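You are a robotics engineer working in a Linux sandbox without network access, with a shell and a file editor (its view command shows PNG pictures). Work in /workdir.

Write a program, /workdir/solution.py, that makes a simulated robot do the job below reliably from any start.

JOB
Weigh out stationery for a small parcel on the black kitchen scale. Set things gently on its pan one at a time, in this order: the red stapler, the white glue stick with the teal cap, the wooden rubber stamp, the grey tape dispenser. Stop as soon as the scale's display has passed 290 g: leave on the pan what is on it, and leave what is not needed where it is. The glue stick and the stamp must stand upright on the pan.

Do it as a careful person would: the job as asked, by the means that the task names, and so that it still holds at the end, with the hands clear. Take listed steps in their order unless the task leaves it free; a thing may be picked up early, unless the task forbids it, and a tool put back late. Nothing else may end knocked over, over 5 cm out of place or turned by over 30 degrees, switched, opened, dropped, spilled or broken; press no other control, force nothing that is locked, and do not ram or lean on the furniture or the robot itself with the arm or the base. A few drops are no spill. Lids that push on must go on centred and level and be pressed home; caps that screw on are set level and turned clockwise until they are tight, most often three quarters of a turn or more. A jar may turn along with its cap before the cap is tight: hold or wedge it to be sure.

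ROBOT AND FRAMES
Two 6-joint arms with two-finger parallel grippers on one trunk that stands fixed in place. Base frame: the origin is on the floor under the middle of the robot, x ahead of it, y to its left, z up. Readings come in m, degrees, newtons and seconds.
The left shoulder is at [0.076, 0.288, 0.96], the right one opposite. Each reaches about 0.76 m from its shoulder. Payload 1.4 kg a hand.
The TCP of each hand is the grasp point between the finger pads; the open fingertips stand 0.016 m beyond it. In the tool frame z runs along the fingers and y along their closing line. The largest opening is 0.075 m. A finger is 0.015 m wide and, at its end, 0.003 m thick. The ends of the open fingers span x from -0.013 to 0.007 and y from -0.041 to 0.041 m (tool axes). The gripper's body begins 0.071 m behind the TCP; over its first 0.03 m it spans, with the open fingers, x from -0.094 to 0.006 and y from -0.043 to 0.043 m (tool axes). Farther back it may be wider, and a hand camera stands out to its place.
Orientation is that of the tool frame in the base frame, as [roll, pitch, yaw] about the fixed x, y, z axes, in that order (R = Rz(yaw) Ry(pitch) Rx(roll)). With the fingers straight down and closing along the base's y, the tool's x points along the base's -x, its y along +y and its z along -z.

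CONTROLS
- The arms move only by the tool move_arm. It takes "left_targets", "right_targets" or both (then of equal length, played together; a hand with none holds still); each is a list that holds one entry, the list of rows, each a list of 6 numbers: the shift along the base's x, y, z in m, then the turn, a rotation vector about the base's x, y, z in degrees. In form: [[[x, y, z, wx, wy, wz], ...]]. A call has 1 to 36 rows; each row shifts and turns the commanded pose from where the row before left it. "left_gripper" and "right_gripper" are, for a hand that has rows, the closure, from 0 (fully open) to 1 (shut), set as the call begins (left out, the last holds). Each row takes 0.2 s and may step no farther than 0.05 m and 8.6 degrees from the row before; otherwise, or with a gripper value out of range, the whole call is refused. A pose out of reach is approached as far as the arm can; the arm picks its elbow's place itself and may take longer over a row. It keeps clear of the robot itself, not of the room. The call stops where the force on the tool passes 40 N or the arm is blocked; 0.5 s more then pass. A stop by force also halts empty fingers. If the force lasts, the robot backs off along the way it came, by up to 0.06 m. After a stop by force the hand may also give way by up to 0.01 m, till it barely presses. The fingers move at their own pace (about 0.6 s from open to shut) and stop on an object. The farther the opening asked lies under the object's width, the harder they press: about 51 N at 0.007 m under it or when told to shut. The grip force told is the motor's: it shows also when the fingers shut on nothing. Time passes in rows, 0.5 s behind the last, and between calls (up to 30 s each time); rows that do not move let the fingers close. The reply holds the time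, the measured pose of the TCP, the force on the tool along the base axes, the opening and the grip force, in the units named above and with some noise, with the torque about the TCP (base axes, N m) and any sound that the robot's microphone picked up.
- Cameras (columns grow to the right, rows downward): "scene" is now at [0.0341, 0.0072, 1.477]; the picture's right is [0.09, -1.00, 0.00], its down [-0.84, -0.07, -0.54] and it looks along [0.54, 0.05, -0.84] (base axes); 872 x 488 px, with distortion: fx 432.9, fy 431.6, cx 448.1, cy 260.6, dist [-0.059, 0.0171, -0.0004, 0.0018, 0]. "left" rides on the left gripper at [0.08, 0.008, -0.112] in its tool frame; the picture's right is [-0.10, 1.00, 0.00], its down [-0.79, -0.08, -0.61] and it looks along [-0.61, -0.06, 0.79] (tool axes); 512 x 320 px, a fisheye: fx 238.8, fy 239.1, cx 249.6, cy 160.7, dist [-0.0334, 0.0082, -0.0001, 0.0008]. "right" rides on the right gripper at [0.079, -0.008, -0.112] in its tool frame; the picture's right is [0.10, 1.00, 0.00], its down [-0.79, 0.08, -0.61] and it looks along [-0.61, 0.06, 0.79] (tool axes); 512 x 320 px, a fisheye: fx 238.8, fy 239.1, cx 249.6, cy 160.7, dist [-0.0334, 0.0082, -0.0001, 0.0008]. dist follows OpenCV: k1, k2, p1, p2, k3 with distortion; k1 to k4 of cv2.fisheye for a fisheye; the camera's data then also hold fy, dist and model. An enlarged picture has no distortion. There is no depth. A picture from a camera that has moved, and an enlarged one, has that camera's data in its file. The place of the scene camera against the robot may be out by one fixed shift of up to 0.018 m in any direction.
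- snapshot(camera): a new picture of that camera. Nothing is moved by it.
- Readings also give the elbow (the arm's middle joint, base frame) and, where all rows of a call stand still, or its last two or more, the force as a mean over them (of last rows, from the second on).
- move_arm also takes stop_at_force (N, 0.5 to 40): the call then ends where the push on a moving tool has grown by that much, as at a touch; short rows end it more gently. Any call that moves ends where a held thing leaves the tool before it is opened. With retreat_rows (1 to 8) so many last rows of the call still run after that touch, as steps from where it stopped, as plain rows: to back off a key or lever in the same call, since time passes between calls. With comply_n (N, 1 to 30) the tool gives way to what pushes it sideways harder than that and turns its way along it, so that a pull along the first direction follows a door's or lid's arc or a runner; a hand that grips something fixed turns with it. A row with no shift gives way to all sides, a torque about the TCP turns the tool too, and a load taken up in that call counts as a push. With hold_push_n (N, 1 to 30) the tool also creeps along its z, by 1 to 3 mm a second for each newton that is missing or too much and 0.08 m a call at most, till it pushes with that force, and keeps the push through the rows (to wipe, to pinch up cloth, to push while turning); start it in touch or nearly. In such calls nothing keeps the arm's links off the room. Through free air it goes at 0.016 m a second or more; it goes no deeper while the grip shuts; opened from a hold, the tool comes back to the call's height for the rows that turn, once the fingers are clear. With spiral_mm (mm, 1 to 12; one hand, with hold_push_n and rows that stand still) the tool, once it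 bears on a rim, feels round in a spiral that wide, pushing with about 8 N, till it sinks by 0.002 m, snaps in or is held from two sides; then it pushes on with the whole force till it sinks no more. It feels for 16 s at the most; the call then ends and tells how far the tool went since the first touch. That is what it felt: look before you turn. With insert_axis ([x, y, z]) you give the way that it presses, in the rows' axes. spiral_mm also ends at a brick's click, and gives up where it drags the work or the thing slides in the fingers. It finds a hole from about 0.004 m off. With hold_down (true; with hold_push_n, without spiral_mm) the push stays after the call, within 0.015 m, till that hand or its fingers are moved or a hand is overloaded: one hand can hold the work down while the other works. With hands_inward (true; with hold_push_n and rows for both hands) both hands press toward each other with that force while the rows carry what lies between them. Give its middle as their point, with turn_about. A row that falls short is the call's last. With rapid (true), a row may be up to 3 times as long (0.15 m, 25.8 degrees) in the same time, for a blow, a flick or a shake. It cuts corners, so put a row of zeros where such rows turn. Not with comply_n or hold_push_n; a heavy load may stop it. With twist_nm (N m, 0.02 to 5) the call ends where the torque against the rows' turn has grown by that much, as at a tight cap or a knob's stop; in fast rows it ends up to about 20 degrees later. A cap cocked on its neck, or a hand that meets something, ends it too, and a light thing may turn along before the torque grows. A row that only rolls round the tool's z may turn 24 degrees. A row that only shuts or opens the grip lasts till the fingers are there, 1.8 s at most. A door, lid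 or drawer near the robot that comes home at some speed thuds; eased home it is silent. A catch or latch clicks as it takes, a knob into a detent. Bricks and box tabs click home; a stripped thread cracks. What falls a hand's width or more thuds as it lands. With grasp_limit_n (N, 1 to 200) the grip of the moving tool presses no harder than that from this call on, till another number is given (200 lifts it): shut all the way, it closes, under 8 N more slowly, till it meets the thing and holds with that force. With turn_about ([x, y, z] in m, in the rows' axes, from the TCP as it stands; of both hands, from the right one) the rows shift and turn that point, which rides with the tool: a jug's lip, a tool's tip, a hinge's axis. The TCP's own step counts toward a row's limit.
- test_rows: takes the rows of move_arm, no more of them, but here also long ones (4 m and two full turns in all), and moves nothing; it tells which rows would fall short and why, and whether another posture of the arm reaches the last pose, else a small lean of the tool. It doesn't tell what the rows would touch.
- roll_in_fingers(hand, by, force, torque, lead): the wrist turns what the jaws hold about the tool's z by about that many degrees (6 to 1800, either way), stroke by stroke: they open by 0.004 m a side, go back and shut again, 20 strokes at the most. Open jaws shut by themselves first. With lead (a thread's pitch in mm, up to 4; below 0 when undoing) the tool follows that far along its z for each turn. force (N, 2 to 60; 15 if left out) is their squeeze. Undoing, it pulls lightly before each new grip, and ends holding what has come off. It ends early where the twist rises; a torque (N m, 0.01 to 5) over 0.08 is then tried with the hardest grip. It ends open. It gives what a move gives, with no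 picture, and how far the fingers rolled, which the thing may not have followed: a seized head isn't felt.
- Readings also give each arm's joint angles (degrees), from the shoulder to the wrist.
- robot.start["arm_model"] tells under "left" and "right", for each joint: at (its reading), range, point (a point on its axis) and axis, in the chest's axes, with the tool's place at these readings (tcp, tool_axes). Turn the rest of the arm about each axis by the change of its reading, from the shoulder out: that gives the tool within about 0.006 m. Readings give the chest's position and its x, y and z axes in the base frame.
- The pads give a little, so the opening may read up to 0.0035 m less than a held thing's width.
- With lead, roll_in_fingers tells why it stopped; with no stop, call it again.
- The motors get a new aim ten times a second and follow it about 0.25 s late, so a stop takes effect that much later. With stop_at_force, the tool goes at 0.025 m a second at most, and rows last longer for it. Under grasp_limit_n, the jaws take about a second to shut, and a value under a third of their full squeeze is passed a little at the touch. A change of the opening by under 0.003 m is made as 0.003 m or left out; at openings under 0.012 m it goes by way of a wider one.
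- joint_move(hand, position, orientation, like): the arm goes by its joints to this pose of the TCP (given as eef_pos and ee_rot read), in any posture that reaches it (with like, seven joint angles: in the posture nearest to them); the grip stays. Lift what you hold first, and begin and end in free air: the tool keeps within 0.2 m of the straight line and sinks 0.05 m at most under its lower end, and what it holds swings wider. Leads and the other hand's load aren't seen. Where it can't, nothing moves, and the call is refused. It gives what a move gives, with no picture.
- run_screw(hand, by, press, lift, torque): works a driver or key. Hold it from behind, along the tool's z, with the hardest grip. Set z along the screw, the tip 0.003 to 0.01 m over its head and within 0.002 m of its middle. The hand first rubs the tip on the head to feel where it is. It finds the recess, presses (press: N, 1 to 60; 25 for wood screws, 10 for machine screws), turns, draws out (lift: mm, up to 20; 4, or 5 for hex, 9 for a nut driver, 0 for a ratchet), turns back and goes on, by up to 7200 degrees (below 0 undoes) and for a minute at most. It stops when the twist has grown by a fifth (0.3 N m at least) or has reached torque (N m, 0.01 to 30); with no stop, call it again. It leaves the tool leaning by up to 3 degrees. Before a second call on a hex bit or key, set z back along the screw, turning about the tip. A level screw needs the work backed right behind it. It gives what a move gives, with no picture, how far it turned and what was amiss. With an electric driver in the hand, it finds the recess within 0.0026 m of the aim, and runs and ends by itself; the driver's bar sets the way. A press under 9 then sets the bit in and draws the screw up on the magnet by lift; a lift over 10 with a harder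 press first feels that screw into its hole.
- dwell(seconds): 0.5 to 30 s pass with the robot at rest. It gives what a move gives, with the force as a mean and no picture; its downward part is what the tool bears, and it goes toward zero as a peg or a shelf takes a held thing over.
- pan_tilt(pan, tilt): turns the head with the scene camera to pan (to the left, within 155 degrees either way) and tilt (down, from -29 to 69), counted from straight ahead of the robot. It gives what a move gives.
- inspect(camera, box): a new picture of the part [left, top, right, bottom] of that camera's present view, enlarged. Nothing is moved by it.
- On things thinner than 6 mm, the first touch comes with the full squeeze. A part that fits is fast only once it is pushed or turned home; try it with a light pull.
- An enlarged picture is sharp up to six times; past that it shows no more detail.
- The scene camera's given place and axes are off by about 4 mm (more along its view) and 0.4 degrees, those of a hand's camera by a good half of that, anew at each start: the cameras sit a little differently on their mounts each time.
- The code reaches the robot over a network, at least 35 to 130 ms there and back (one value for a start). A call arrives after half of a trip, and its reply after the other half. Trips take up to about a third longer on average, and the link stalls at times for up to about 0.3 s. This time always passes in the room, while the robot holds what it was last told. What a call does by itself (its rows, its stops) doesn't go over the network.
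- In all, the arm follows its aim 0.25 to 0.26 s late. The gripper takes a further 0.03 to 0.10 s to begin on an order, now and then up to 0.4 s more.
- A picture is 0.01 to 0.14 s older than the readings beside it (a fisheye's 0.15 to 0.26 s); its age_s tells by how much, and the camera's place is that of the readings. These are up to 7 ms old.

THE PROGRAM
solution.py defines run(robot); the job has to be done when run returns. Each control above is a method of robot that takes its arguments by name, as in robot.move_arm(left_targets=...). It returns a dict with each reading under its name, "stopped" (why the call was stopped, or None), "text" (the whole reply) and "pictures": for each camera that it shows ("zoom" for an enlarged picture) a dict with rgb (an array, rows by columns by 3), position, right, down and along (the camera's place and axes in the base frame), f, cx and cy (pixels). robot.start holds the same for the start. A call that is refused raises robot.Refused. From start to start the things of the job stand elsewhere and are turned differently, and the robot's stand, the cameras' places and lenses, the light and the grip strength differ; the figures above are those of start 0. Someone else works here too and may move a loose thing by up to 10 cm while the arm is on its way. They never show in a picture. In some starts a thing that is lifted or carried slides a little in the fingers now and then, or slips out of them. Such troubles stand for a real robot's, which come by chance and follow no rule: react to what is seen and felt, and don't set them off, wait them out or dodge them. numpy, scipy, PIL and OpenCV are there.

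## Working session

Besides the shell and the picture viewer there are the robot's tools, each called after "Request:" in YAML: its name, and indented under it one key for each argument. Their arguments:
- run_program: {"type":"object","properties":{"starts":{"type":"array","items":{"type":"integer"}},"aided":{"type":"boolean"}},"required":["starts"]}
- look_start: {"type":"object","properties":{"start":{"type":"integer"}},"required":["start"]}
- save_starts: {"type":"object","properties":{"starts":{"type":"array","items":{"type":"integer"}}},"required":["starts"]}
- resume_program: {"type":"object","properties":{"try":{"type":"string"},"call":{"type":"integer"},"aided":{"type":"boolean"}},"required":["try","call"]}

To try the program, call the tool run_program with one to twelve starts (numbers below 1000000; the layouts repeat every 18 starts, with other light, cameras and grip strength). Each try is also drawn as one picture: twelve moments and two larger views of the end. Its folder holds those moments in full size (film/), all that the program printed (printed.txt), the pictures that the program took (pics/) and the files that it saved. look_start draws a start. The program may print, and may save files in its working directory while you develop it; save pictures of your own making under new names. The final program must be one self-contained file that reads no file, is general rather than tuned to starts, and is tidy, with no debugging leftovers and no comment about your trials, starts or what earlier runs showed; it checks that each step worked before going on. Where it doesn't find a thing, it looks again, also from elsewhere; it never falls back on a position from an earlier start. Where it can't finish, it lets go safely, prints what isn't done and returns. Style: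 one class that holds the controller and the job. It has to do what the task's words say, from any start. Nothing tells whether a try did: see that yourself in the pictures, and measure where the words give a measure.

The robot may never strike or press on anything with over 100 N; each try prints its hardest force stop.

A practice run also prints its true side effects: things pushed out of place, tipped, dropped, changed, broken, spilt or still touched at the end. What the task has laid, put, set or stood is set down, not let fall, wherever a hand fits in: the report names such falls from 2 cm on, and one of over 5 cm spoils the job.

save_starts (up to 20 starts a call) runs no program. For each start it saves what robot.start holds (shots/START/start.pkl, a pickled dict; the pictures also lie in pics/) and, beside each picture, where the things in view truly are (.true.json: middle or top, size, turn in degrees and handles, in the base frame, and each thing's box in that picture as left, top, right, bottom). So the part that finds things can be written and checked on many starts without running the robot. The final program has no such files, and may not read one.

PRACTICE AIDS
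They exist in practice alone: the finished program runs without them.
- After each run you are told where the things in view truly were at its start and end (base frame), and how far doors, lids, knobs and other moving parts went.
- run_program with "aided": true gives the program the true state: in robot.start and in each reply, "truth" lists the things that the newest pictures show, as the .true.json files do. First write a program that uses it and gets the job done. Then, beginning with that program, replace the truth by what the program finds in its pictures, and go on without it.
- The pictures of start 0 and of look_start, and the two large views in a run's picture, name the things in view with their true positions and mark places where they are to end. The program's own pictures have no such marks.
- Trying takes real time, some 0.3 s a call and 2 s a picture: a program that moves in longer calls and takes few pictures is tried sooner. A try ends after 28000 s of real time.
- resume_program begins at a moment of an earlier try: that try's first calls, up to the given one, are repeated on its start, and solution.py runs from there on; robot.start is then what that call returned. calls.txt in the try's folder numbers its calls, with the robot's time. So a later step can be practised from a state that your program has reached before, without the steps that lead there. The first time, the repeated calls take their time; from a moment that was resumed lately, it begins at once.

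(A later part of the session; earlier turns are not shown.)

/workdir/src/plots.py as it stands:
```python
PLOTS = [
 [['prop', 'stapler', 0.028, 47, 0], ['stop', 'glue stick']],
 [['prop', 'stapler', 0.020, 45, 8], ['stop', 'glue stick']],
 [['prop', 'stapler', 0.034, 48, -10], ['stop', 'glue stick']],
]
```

```bash
cd /workdir && cat build.sh && wc -l src/*.py && cat src/head.py
```

```text
#!/bin/bash
# build.sh [debug | staged]
cd /workdir
cat src/head.py src/cls.py > src/main.py
if [ "$1" = debug ]; then cat src/main.py src/debug.py > solution.py
elif [ "$1" = staged ]; then cat src/main.py src/debug.py src/inject.py src/plots.py > solution.py
else cp src/main.py solution.py; fi
python3 -c "import ast;ast.parse(open('solution.py').read())" && wc -l solution.py
   693 src/cls.py
    94 src/debug.py
   233 src/geom.py
   231 src/geom_v1.py
   666 src/head.py
    67 src/inject.py
  1335 src/main.py
   466 src/main_v0.py
     5 src/plots.py
  3790 total
"""Weigh out stationery on a kitchen scale until its display has passed the limit.

Each round parks the hands, checks where everything is, reads the display, and fetches the
next thing or one that is amiss. Things are found by fitting their outlines to the pictures.
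The scale, as the head camera sees it, fixes the world frame; each arm learns its own errors
by looking at the scale.
"""
from itertools import chain

import cv2
import numpy as np
from scipy.linalg import block_diag
from scipy.ndimage import gaussian_filter1d, maximum_filter1d
from scipy.spatial.transform import Rotation

# ---------------------------------------------------------------- geometry
# A pose is a 4 x 4 matrix. A step is a shift and a rotation vector (m, rad)
# along the base axes, about the pose's own origin. Most helpers take stacks.

UP = np.array([0.0, 0.0, 1.0])


def pose(position=(0, 0, 0), rotation=np.eye(3)):
    position = np.asarray(position, float)
    result = np.zeros(np.broadcast_shapes(position.shape[:-1], rotation.shape[:-2]) + (4, 4))
    result[..., :3, :3], result[..., :3, 3], result[..., 3, 3] = rotation, position, 1
    return result


def turn(axes, degrees):
    degrees = np.asarray(degrees, float)
    if len(axes) == 1 and degrees.ndim:
        degrees = degrees[:, None]
    return Rotation.from_euler(axes, degrees, degrees=True).as_matrix()


def pointing(heading, tilt):
    """Tool orientation with the fingers down, tipped forward by tilt toward heading (degrees)."""
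    return turn('z', heading) @ turn('y', 180 - np.asarray(tilt))


def inverse(T):
    back = np.swapaxes(T[..., :3, :3], -1, -2)
    return pose(-(back @ T[..., :3, 3:])[..., 0], back)


def apply(T, points):
    return np.asarray(points) @ np.swapaxes(T[..., :3, :3], -1, -2) + T[..., None, :3, 3]


def stepped(T, step):
    return pose(T[..., :3, 3] + step[..., :3], Rotation.from_rotvec(step[..., 3:]).as_matrix() @ T[..., :3, :3])


def step_between(A, B):
    rotation = Rotation.from_matrix(B[..., :3, :3] @ np.swapaxes(A[..., :3, :3], -1, -2))
    return np.concatenate([B[..., :3, 3] - A[..., :3, 3], rotation.as_rotvec()], axis=-1)


def apart(A, B):
    """One figure (m) for how far two poses differ; a degree counts as 1.3 mm."""
    return np.linalg.norm(step_between(A, B) * [1, 1, 1, 0.075, 0.075, 0.075], axis=-1)


def raised(T, height):
    return pose(T[..., :3, 3] + np.multiply.outer(height, UP), T[..., :3, :3])


def drawn_up(tool, distance):
    """A tool moved upward between the faces of its pads, so that they pass what lies between them."""
    return pose(tool[:3, 3] + distance * unit(UP - tool[2, 1] * tool[:3, 1]), tool[:3, :3])


def drawn_back(tool):
    """Where a tool backs away to, on the level, if one of its fingers is under the other."""
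    distance = np.where(abs(tool[..., 2, 1:2]) > 0.7, 0.07, 0)
    return pose(tool[..., :3, 3] - distance * unit(tool[..., :3, 2] * [1, 1, 0]), tool[..., :3, :3])


def lean(T):
    """Degrees by which a pose's z leans from the vertical."""
    return np.degrees(np.arccos(np.clip(T[..., 2, 2], -1, 1)))


def bearing(vector):
    return np.degrees(np.arctan2(vector[..., 1], vector[..., 0]))


def unit(vector):
    return vector / (np.linalg.norm(vector, axis=-1, keepdims=True) + 1e-12)


def dot(a, b):
    return (a * b).sum(axis=-1)


def subdivided(path, pace):
    """A path of poses with so many put in between that no step is longer than pace (m)."""
    pieces = [path[:1]]
    for start, step in zip(path, step_between(path[:-1], path[1:])):
        count = 1 + int(max(np.linalg.norm(step[:3]), 0.3 * np.linalg.norm(step[3:])) / pace)
        pieces.append(stepped(start, np.outer(np.arange(1, count + 1) / count, step)))
    return np.concatenate(pieces)


def as_rows(path):
    return (step_between(path[:-1], path[1:]) * np.r_[1, 1, 1, np.degrees([1, 1, 1])]).tolist()


def combinations(*values):
    return [grid.ravel() for grid in np.meshgrid(*values, indexing='ij')]


def spread(across, up, tilt, yaw):
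    """Standard deviations of a step, from mm and degrees."""
    return np.r_[np.array([across, across, up]) / 1000, np.radians([tilt, tilt, yaw])]


# ------------------------------------------------------------------ shapes
# A shape is a list of convex parts, (colour, corner points), stacked along z; the first
# part has the colour that the thing is known by. The builders take millimetres.

def lathe(*profile):
    """Round part from (radius, height) pairs."""
    angle = np.radians(np.arange(0, 360, 15))
    return np.vstack([np.c_[r * np.cos(angle), r * np.sin(angle), np.full(24, z)] for r, z in profile]) / 1000


def slab(half_x, half_y, corner, *heights, x=0):
    """Part with a rounded rectangle for its plan."""
    angle = np.radians([start + along for start in range(0, 360, 90) for along in (1, 23, 45, 67, 89)])
    rim = np.c_[np.cos(angle), np.sin(angle)]
    plan = corner * rim + np.sign(rim) * [half_x - corner, half_y - corner] + [x, 0]
    return np.vstack([np.c_[plan, np.full(20, z)] for z in heights]) / 1000


def loft(*sections):
    """Long part from (x, half width, bottom, top, radius of the upper corners) sections."""
    arc = np.radians([0, 30, 60, 90])
    half = np.vstack([np.c_[np.full(5, x), np.r_[w, w - r + r * np.cos(arc)], np.r_[low, top - r + r * np.sin(arc)]]
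                      for x, w, low, top, r in sections])
    return np.vstack([half, half * [1, -1, 1]]) / 1000


def corners(shape):
    return np.vstack([points for _, points in shape])


def middle(shape):
    return (corners(shape).min(axis=0) + corners(shape).max(axis=0)) / 2


def resting(shape, T, floor):
    """T raised or lowered until the shape's lowest point is at the height floor."""
    return raised(T, floor - apply(T, corners(shape))[..., 2].min(axis=-1))


def lattice(shape):
    """Points at most 20 mm apart on the top and bottom of the box round a shape."""
    low, high = corners(shape).min(axis=0), corners(shape).max(axis=0)
    counts = np.r_[np.ceil((high - low)[:2] / 0.02).astype(int) + 1, 2]
    return np.column_stack(combinations(*map(np.linspace, low, high, counts)))


def fingers(opening):
    tip = [(6.5, 0, 16), (6.5, 3.2, 16), (-6, 0, 15.5)]
    waist = [(7.5, 0, -10), (7.5, 6.4, -10), (-24.5, 0, -10)]
    root = [(7.5, 22.3, -49), (7.5, 24.5, -60), (7.5, 0, -60), (-58, 0, -60)]
    return [('dark', (np.array(part) / 1000 + [0, opening / 2, 0]) * [1, side, 1])
            for part in (tip + waist, waist + root) for side in (1, -1)]


PALM = slab(50, 43, 5, -101, -71, x=-44)
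BALL = lathe((500, -850), (1000, 0), (500, 850))


def hand_spheres(opening):
    """Centres (tool frame) and radii of spheres that cover the hand and its camera."""
    finger = np.array([(3, 1, 12, 4), (-5, 1, 12, 4), (2, 2, -2, 5), (-13, 2, -2, 5), (0, 4, -20, 7), (-22, 4, -20, 8),
                       (-4, 10, -45, 13), (-34, 8, -45, 13), (-5, 12, -64, 14), (-48, 12, -64, 16)]) / 1000
    finger[:, 1] += opening / 2
    body = np.array([(-22, 20, -98, 30), (-66, 20, -98, 30), (-22, -20, -98, 30), (-66, -20, -98, 30),
                     (-44, 0, -150, 48), (42, 0, -135, 20), (87, 0, -121, 30)]) / 1000
    spheres = np.vstack([finger, finger * [1, -1, 1, 1], body])
    return spheres[:, :3], spheres[:, 3]


def prism(points, yaw=0):
    """The upright eight-sided prism round some points: side normals, their distances, top."""
    angles = np.radians(yaw + np.arange(0, 360, 45))
    normals = np.array([np.cos(angles), np.sin(angles)])
    return normals, (points[:, :2] @ normals).max(axis=0), points[:, 2].max()


def clearance(points, radii, prisms):
    """Least gap between each set of spheres and the prisms."""
    least = np.full(points.shape[:-2], np.inf)
    for normals, distances, top in prisms:
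        beside, above = (points[..., :2] @ normals - distances).max(axis=-1), points[..., 2] - top
        gap = np.where((beside > 0) & (above > 0), np.hypot(beside, above), np.maximum(beside, above))
        least = np.minimum(least, (gap - radii).min(axis=-1))
    return least


def lift_needed(points, radii, prisms, side_gap=0.013):
    """How far each set of spheres has to rise to pass over the prisms that it comes near."""
    most = np.full(points.shape[:-2], -np.inf)
    for normals, distances, top in prisms:
        beside = (points[..., :2] @ normals - distances).max(axis=-1) - radii
        most = np.maximum(most, np.where(beside < side_gap, top + radii - points[..., 2], -np.inf).max(axis=-1))
    return most


def crowding(gap):
    """What a gap between the robot and its surroundings costs in a plan."""
    return np.where(gap > 0.007, (np.maximum(0.025 - gap, 0) / 0.008) ** 2, np.inf)


# ----------------------------------------------------------------- the job

LIMIT = 290
ORDER = ('stapler', 'glue stick', 'rubber stamp', 'tape dispenser')
SCALE = 'scale'
ROUNDS = 20     # of looking and fetching, the failed ones included
PATIENCE = 6    # failed rounds in a row

# The scale's frame: origin on the desk under its middle, x away from the display.
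DISPLAY = [('light', slab(12, 30, 0, 19.5, x=-86))]
PAN_TOP = 0.018
PAN_MIDDLE, PAN_HALF = np.array([0.018, 0]), np.array([0.07, 0.073])

# A 'murky' part blends into its own shadow, so edges against it are not used.
# A 'black' part has no reliable edges of its own; it only has to look dark.
SHAPES = {
    SCALE: [('dark', slab(109.5, 84.5, 19.5, 18)), *DISPLAY, ('murky', slab(107.5, 82.5, 19.5, 0))],
    'stapler': [('red', loft((-70.5, 6.2, 47, 56.4, 1.7), (-64, 15.6, 47.3, 58.2, 3.4), (-30, 18.2, 49.3, 60.2, 6.8),
                             (11, 17.8, 44.4, 56, 6.7), (45, 17.2, 37.7, 48.7, 5.8), (64, 16.6, 33.6, 43.9, 5.2),
                             (68.3, 10, 30.5, 42.5, 2))),
                (None, loft((-69, 9, 34.5, 46, 0), (45, 9, 20.5, 34, 0))), ('black', slab(13, 14.5, 2, 9, 31, x=53)),
                ('black', np.vstack([slab(74.3, 18.7, 12.5, 5.5, 8.7), slab(71.5, 15.8, 10, 0)]))],
    'glue stick': [('teal', lathe((12.6, 59.2), (12.7, 95.2), (11.5, 97))),
                   ('light', lathe((12.4, 20.6), (12.4, 59.2))), (None, lathe((12.4, 16), (12.4, 20.6))),
                   ('light', lathe((11.6, 0), (11.6, 16)))],
    'rubber stamp': [('wood', lathe((7.6, 37), *((16.1 * np.cos(a), 62 + 16.1 * np.sin(a))
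                                                 for a in np.radians([-25, -12, 0, 12, 25, 40, 55, 70, 85])))),
                     ('wood', lathe((8.5, 18), (7.6, 37))),
                     ('wood', np.vstack([slab(30.8, 14.9, 2.6, 6.7, 16.4), slab(29.1, 13.2, 2, 18)])),
                     (None, slab(29, 13.5, 1, 0, 6.7))],
    'tape dispenser': [('tape', loft(*((24.8 + 33.1 * np.cos(a), 9.6, 33, 38.4 + 33.1 * np.sin(a), 0)
                                       for a in np.radians(np.arange(0, 181, 15))))),
                       ('tape', loft((-68.3, 9.6, 55.8, 55.8, 0), (20, 9.6, 71.3, 71.3, 0))),
                       (None, slab(75, 29, 6, 0, 33))],
}

# How a thing may lie: turns about its x, then its y. The stapler can also rest aslant on the scale's edge.
ATTITUDES = {SCALE: [(0, 0)], 'stapler': [(roll, 0) for roll in (0, 20, -20, 55, -55, 90, -90)],
             'glue stick': [(0, 0), (90, 0)], 'rubber stamp': [(0, 0), (90, 0), (0, 112)], 'tape dispenser': [(0, 0)]}

# grip: where the fingers take it, and leeway: how far below that if it lies; width: across the grip;
# force: of the grip (N); stands: it has a round grip and must end upright; swing: degrees by which it
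# may turn against the pads; touch: grams that show it has landed; places: on the pan, roomy and tight.
HANDLING = {
    'stapler': dict(grip=(0, 0, 0.042), leeway=0, width=0.036, force=60, stands=False, swing=0.7, touch=100,
                    places=((0.02, -0.04), (0.018, -0.06))),
    'glue stick': dict(grip=(0, 0, 0.072), leeway=0.05, width=0.025, force=35, stands=True, swing=0.7, touch=15,
                       places=((0.055, 0.03), (-0.042, -0.01))),
    'rubber stamp': dict(grip=(0, 0, 0.061), leeway=0, width=0.032, force=35, stands=True, swing=3, touch=15,
                         places=((-0.005, 0.036), (0.058, -0.01))),
    'tape dispenser': dict(grip=(0, 0, 0.024), leeway=0, width=0.058, force=60, stands=False, swing=0.7, touch=250,
                           places=((0.018, 0.06), (0.018, 0.06))),
}

# A long thing on its side is taken lightly by its upper half, rolled up to such a lean, and let down on its base.
ON_SIDE = dict(width=0.048, force=25)
RIGHTING_LEANS = (25, 32)
TIPPED = 38     # lean from which on a thing doesn't come back onto its base by itself


def on_side(name, T):
    return not HANDLING[name]['stands'] and lean(T) > TIPPED


def grip_point(name, T):
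    """Where to take a thing that lies as T says, in its own frame."""
    if on_side(name, T):
        return middle(SHAPES[name]) + [0, np.copysign(0.01, T[2, 1]), 0]
    return np.array(HANDLING[name]['grip'])


def grasps_of(name, T):
    """Tool poses that take a thing squarely, and how awkward each is."""
    headings, leeways, tilts = (0, 180), 0, np.arange(-60, 61, 5)
    if on_side(name, T):
        frame, tilts = T @ pose(rotation=turn('x', -np.copysign(90, T[2, 1]))), np.arange(-15, 36, 5)
    elif not HANDLING[name]['stands']:
        frame = T
    elif lean(T) < 30:
        frame, headings = pose(rotation=turn('z', bearing(T[:3, 0]))), np.arange(-180, 180, 15)
    else:
        frame = pose(rotation=turn('z', bearing(T[:3, 2])))
        leeways = np.unique(np.linspace(0, HANDLING[name]['leeway'], 3))
    heading, tilt, short, leeway = combinations(headings, tilts, (0, 0.005, 0.009), leeways)
    within, rotations = inverse(frame) @ T, pointing(heading, tilt)
    grips = apply(within, grip_point(name, T) - np.outer(leeway, UP))
    grasps = pose(grips - short[:, None] * rotations[..., 2], rotations)
    centres, radii = hand_spheres(FULL_OPENING)
    free = clearance(apply(grasps, centres), radii, [prism(apply(within, part)) for _, part in SHAPES[name]]) > 0.001
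    return frame @ grasps[free], (((tilt - 22) / 20) ** 2 + short / 0.003 + leeway / 0.025)[free]


def on_pan(name, T, slack):
    """Whether a thing at T, in the scale's frame, lies well on the pan."""
    shape, overhang = SHAPES[name], 0 if HANDLING[name]['stands'] else np.array([0.012, 0.006])
    centre, rim = (abs(apply(T, points)[..., :2] - PAN_MIDDLE) - slack for points in ([middle(shape)], lattice(shape)))
< truncated lines 334-412 >
...concatenate([modes, shifts], axis=-2)


def likeness(angles, others):
    """How alike the remaining errors of two postures are."""
    return np.exp(-0.5 * ((angles[..., None, :] - others) ** 2).sum(axis=-1) / 0.45 ** 2)


def explain(sightings):
    """Fits an arm's errors to sightings, each (angles, modes, error, covariance), leaving out those that clash."""
    angles, modes, errors, covariances = map(np.array, zip(*sightings))
    modes = np.hstack(modes)
    precision = np.linalg.inv(modes.T * OFFSET_VARIANCE @ modes + block_diag(*covariances)
                              + np.kron(likeness(angles, angles), np.diag(REST_VARIANCE)))
    weights = (precision @ errors.ravel()).reshape(-1, 6)
    blocks = precision.reshape(len(weights), 6, -1, 6)
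    surprises = [weight @ np.linalg.solve(blocks[k, :, k], weight) for k, weight in enumerate(weights)]
    if max(surprises) > 50 and len(sightings) > 1:
        return explain([sighting for k, sighting in enumerate(sightings) if k != np.argmax(surprises)])
    return dict(sightings=sightings, offsets=OFFSET_VARIANCE * (modes @ weights.ravel()), angles=angles,
                rests=REST_VARIANCE * weights)


# ---------------------------------------------------------------- pictures

# hue and its tolerance, least saturation, and the mix of linear R, G, B that is high inside
COLOURS = {'red': (0, 15, 0.33, (1, -1, 0)), 'teal': (186, 25, 0.25, (-1, 0.5, 0.5)),
           'wood': (30, 11, 0.28, (1, 0, -1)), 'tape': (51, 10, 0.22, (0, 1, -1))}


def desk_white(rgb):
    """Colour of the bright, neutral surface that fills much of a picture."""
    some = rgb[::4, ::4].reshape(-1, 3).astype(np.float32)
    some = some[np.ptp(some, axis=1) <= 0.3 * some.max(axis=1)]
    return np.median(some[some.sum(axis=1) >= np.percentile(some.sum(axis=1), 70)], axis=0)


def layers(rgb, white):
    """For each colour, a picture of two channels: its tone and its mask."""
    balanced = rgb.astype(np.float32) / white
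    linear = balanced ** 2.2
    hue, saturation, value = cv2.split(cv2.cvtColor(cv2.GaussianBlur(balanced, (0, 0), 1), cv2.COLOR_RGB2HSV))
    grey = linear.mean(axis=2)
    found = {'dark': (-grey, (value < 0.58) & (value < 1.08 * cv2.GaussianBlur(value, (0, 0), 4))),
             'light': (linear.min(axis=2), value * (1 - saturation) > 0.47)}
    for colour, (usual, tolerance, least, mix) in COLOURS.items():
        mask = (abs((hue - usual + 180) % 360 - 180) < tolerance) & (saturation > least) & (saturation * value > 0.07)
        found[colour] = (linear @ np.float32(mix), mask)
    return {colour: np.dstack([tone, cv2.GaussianBlur(mask.astype(np.float32), (0, 0), 0.8)])
            for colour, (tone, mask) in found.items()}


def camera_pose(picture):
    axes = np.transpose([picture['right'], picture['down'], picture['along']])
    return pose(picture['position'], Rotation.from_matrix(axes).as_matrix())


def box_round(lens, camera, points):
    """The box in a camera's own, distorted picture that holds some points."""
    local = apply(inverse(camera), points)
    off_axis = np.linalg.norm(local[:, :2], axis=1, keepdims=True)
    radius = np.minimum(np.arctan2(off_axis, local[:, 2:]), 1.1)
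    if lens.get('model') != 'fisheye':
        radius = np.tan(radius)
    pixels = unit(local[:, :2]) * radius * (1 + lens['dist'][0] * radius ** 2) * lens['f'] + [lens['cx'], lens['cy']]
    size = np.array(lens['rgb'].shape[1::-1])
    low = np.clip(pixels.min(axis=0), 0, size - 40)
    return np.r_[low, np.clip(pixels.max(axis=0), low + 39, size - 1)].astype(int).tolist()


def project(view, points):
    local = apply(inverse(view['camera']), points)
    return local[:, :2] / np.maximum(local[:, 2:], 0.01) * view['f'] + view['centre']


def sample(image, pixels):
    return cv2.remap(image, pixels.astype(np.float32), None, cv2.INTER_LINEAR, borderMode=cv2.BORDER_REPLICATE)


def paint(canvas, pixels, value):
    hull = cv2.convexHull(np.round(np.clip(pixels, -4000, 4000) * 4).astype(np.int32))
    cv2.fillConvexPoly(canvas, hull, value, shift=2)


def behind(view, parts):
    """The view with the distance, for each pixel, up to which none of these convex parts is in the way."""
    free = np.full(view['rgb'].shape[:2], 9, np.float32)
    distances = [np.linalg.norm(points - view['camera'][:3, 3], axis=1).min() for points in parts]
    for k in np.argsort(distances)[::-1]:
        paint(free, project(view, parts[k]), distances[k])
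    return dict(view, free=cv2.erode(free, np.ones((5, 5))))


def colour_spots(view, shape, floor):
    """The likeliest places of a shape in the work area, going by patches of its colour."""
    colour, points = shape[0]
    cell = 0.005
    x, y = np.mgrid[tuple(slice(low - 0.1, high + 0.1, cell) for low, high in WORK_AREA.T)]
    grid = np.stack([x, y, np.full_like(x, floor + points[:, 2].mean() / 2)], axis=-1)
    pixels = project(view, grid.reshape(-1, 3)).reshape(*x.shape, 2)
    shown = ((pixels > 0) & (pixels < view['rgb'].shape[1::-1])).all(axis=-1)
    mask = np.float32(sample(view['layers'][colour], pixels)[..., 1] * shown)
    size = 0.35 * np.median(np.ptp(points, axis=0)) / cell
    patches = cv2.GaussianBlur(mask, (0, 0), size) - cv2.GaussianBlur(mask, (0, 0), 2.5 * size)
    patches *= ((grid[..., :2] > WORK_AREA[0]) & (grid[..., :2] < WORK_AREA[1])).all(axis=-1)
    peaks = (patches > 0.08) & (patches == cv2.dilate(patches, np.ones((15, 15))))
    return grid[peaks][np.argsort(-patches[peaks])[:4]]


def back_to_front(view, shape, T):
    eye = apply(inverse(T), [view['camera'][:3, 3]])[0, 2]
    return sorted(shape, key=lambda part: -max(part[1][:, 2].min() - eye, eye - part[1][:, 2].max(), 0))


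def darkness(view, shape, T):
    """The share of a shape's black parts that looks dark; near 1 where they hardly show."""
    black = np.zeros(view['free'].shape, np.float32)
    for colour, points in back_to_front(view, shape, T):
        paint(black, project(view, apply(T, points)), float(colour == 'black'))
    return (np.vdot(black, view['layers']['dark'][..., 1]) + 50) / (black.sum() + 50)


def outline(view, shape, T):
    """Points along the colour edges that a shape shows: place, outward normal, colour, and whether in sight."""
    parts = back_to_front(view, shape, T)
    labels = np.zeros(view['free'].shape, np.uint8)
    places, normals, owners = [], [], []
    for label, (colour, points) in enumerate(parts, 1):
        points = apply(T, points)
        pixels = project(view, points)
        paint(labels, pixels, label)
        if colour in view['layers']:
            first = cv2.convexHull(pixels.astype(np.float32), returnPoints=False).ravel()
            second = np.roll(first, -1)
            sides = pixels[second] - pixels[first]
            lengths = np.linalg.norm(sides, axis=1) + 1e-9
            ends = np.cumsum(lengths)
            at = np.arange(0.1, ends[-1], max(3, ends[-1] / 150))
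            side = np.searchsorted(ends, at)
            share = ((ends[side] - at) / lengths[side])[:, None]
            places.append(points[first[side]] * share + points[second[side]] * (1 - share))
            normals.append(sides[side, ::-1] * [1, -1] / lengths[side, None])
            owners.append(np.full(len(at), label))
    places, normals, owners = np.vstack(places), np.vstack(normals), np.concatenate(owners)
    pixels = project(view, places)
    limit = np.array(labels.shape[::-1]) - 1
    within, beyond = (np.clip(np.round(pixels + way * normals), 0, limit).astype(int).T for way in (-1.5, 2.5))
    colours = np.array([''] + [colour or '' for colour, _ in parts])
    ground = colours[labels[beyond[1], beyond[0]]]
    shown = (labels[within[1], within[0]] == owners) & (ground != colours[owners]) & (ground != 'murky')
    in_sight = (pixels > 4).all(axis=1) & (pixels < limit - 4).all(axis=1)
    in_sight &= np.linalg.norm(places - view['camera'][:3, 3], axis=1) < view['free'][beyond[1], beyond[0]]
    return places[shown], normals[shown], colours[owners][shown], in_sight[shown]


def edges(view, pixels, normals, colours, reach):
    """How far out along each normal its colour ends (pixels), and how clear that edge is (0 to 1)."""
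    along = np.arange(-reach - 3, reach + 3.1, 0.5)
    offsets, clear = np.zeros(len(pixels)), np.zeros(len(pixels))
    for colour in np.unique(colours):
        own = colours == colour
        profile = sample(view['layers'][colour], pixels[own, None] + along[:, None] * normals[own, None])
        drop = -gaussian_filter1d(profile[..., 0], 2, axis=1, order=1)
        mask = profile[..., 1]
        gate = np.maximum(mask[:, :-12], mask[:, 3:-9]) * (1 - np.minimum(mask[:, 9:-3], mask[:, 12:]))
        gate *= (drop[:, 6:-6] >= np.maximum(drop[:, 5:-7], drop[:, 7:-5]))
        contrast = drop[:, 6:-6] / (abs(profile[:, 6:-6, 0]) + 0.02)
        best = np.argmax(contrast * gate * np.exp(-0.5 * (along[6:-6] / reach) ** 2), axis=1)
        rows = np.arange(len(best))
        before, peak, after = (drop[rows, best + 6 + k] for k in (-1, 0, 1))
        fraction = np.clip(0.5 * (before - after) / np.minimum(before - 2 * peak + after, -1e-9), -1, 1)
        offsets[own] = along[best + 6] + 0.5 * fraction
        clear[own] = gate[rows, best] * np.clip(contrast[rows, best] / 0.12, 0, 1)
    return offsets, clear


def pixels_per_metre(view, T):
    return view['f'] / max(apply(inverse(view['camera']), [T[:3, 3]])[0, 2], 0.05)


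def align(view, shape, T, reach):
    """Slides a shape over the picture by up to reach (m) onto its colours; gives a score and the pose."""
    places, normals, colours, in_sight = outline(view, shape, T)
    if in_sight.sum() < 10:
        return 0, T
    scale = pixels_per_metre(view, T)
    pitch = max(1.5, reach * scale / 14)
    shifts = np.mgrid[-14:15, -14:15].reshape(2, -1).T * pitch
    pixels, score = project(view, places), np.zeros(len(shifts))
    for colour in np.unique(colours[in_sight]):
        own = in_sight & (colours == colour)
        spots, out = pixels[own] + shifts[:, None], normals[own] * (pitch + 1.5)
        layer = view['layers'][colour]
        score += (sample(layer, spots - out) - sample(layer, spots + out))[..., 1].sum(axis=1)
    best = np.argmax(score * (1 - 0.1 * np.linalg.norm(shifts, axis=1) / (14 * pitch)))
    return score[best] / len(places), pose(T[:3, 3] + view['camera'][:3, :2] @ shifts[best] / scale, T[:3, :3])


def fit(view, shape, T, expected, doubt):
    """Fits a shape's outline to the picture, starting at T, with the belief (expected, doubt).

    Gives the pose; the share of the outline that is visible; the share of its visible main colour that matches;
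    the share of all of it that does; and what the picture alone says: a step from the pose and its covariance.
    """
    scale = pixels_per_metre(view, T)
    for reach in (12, 9, 6, 4, 3, 3):
        places, normals, colours, in_sight = outline(view, shape, T)
        if in_sight.sum() < 10:
            return dict(pose=T, visible=0, match=0, support=0, share=0)
        places, normals, colours = places[in_sight], normals[in_sight], colours[in_sight]
        offsets, clear = edges(view, project(view, places), normals, colours, reach)
        local = apply(inverse(view['camera']), places)
        slope = np.c_[normals, -(normals * local[:, :2]).sum(1) / local[:, 2]] * view['f'] / local[:, 2:]
        slope = slope @ view['camera'][:3, :3].T
        slope = np.c_[slope, np.cross(places - T[:3, 3], slope)]
        noise = np.hypot(0.4, 0.0003 * scale)
        step = np.zeros(6)
        for _ in range(5):
            misses = offsets - slope @ step
            weights = clear / (1 + (misses / (noise * reach / 3)) ** 2) * 25 / len(in_sight) / noise ** 2
            normal, pull = slope.T @ (slope * weights[:, None]), slope.T @ (weights * offsets)
            step = np.linalg.solve(normal + np.diag(doubt ** -2), pull + step_between(T, expected) / doubt ** 2)
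        T = stepped(T, step)
    covariance = np.linalg.inv(normal + np.diag(spread(100, 100, 60, 60) ** -2))
    hits = np.minimum(2 * clear, 1) * np.exp(-0.5 * (misses / (2 * noise)) ** 2)
    telling = colours == shape[0][0]
    return dict(pose=T, visible=in_sight.mean(), match=hits @ telling / (telling.sum() + 1), support=hits.sum(), share=hits.sum()/len(in_sight),
                step=covariance @ (pull - normal @ step), covariance=covariance)


def follow(view, shape, T, doubt, reach):
    """Fits a shape that is believed to be at T, or within reach (m) of it."""
    fits = [fit(view, shape, start, T, doubt) for start in (T, align(view, shape, T, reach)[1])]
    return fit(view, shape, max(fits, key=lambda seen: seen['support'])['pose'], T, doubt)


DIGITS = """
..+##+.. ..+##+.. ..####+. .+####+. ....##+. .######. ..+###+. +######+ .+####+. .+###+..
.+#####. .+###+.. .######. .######. ...+##+. .##++++. .+#####. +######+ .##++##. .#####+.
.##..##. .#++#+.. +##..##+ +##..##+ ...###+. .##..... .##..++. .....##. +##..+#+ +##..##.
+#+..+#+ .+.+#+.. .....##+ .....##+ ..+#+#+. +##+++.. +#+..... ....+#+. .##..+#+ +#+..+#+
+#+..+#+ ...+#+.. ....+##. ...++#+. .+#++#+. +#####+. +#+###+. ....##.. .+#++#+. +#+..##+
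+#+..+#+ ...+#+.. ...+##+. ...###+. .##.+#+. +##++##+ +##++##+ ...+#+.. .+####+. .##++##+
+#+..+#+ ...+#+.. ..+##+.. ...++##+ +#+.+#+. .....+#+ +##..+#+ ...##... +##..+#+ .+###+#+
+#+..+#+ ...+#+.. .+##+... .+...+#+ ######## .....+#+ +##..+#+ ..+##... +#+..+#+ .....+#+
.##..##. ...+#+.. .##+.... +#+..+#+ ++++###+ +#+..##+ .##..+#+ ..+#+... +#+..+#+ .++..##.
.+####+. .+#####+ +######+ .######+ ....+#+. +######. .+#####. ..##+... .##++##+ .#####+.
..+##+.. +######+ +######+ .+####+. ....+#+. .+###+.. ..+###+. ..+#+... .+####+. .+###+..
"""
GLYPHS = np.array([['.+#'.index(mark) for row in DIGITS.split()[digit::10] for mark in row] for digit in range(10)])


def read_number(face):
    """The number before the unit on a straightened display, or None where it isn't plain."""
    ink = (1 - face / np.maximum(cv2.blur(cv2.dilate(face, np.ones((21, 21))), (21, 21)), 1))[4:-4, 6:-6]
    solid = ink > 0.5 * np.percentile(ink, 98)
    columns = np.flatnonzero(solid.sum(axis=0) > 1)
    if len(columns) < 40:
        return None
    left, right = columns[0], columns[np.argmax(np.diff(columns))] + 1
    rows = np.flatnonzero(solid[:, left:right].sum(axis=1) > 1)
    if len(rows) < 30 or abs(left + columns[-1] - ink.shape[1]) > 16:
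        return None
    height = rows[-1] + 1 - rows[0]
    count, margin = max(1, round((right - left) / (0.78 * height) + 0.12)), round(0.05 * height)
    strip = ink[rows[0]:rows[-1] + 1, max(0, left - margin):right + margin]
    cells = np.hsplit(cv2.resize(strip, (8 * count, 11), interpolation=cv2.INTER_AREA), count)
    scores = np.corrcoef([cell.ravel() for cell in cells], GLYPHS)[:count, count:]
    second, best = np.sort(scores, axis=1)[:, -2:].T
    if not (best.min() > 0.78 and (best - second).min() > 0.07):
        return None
    return int(''.join(map(str, scores.argmax(axis=1))))
```

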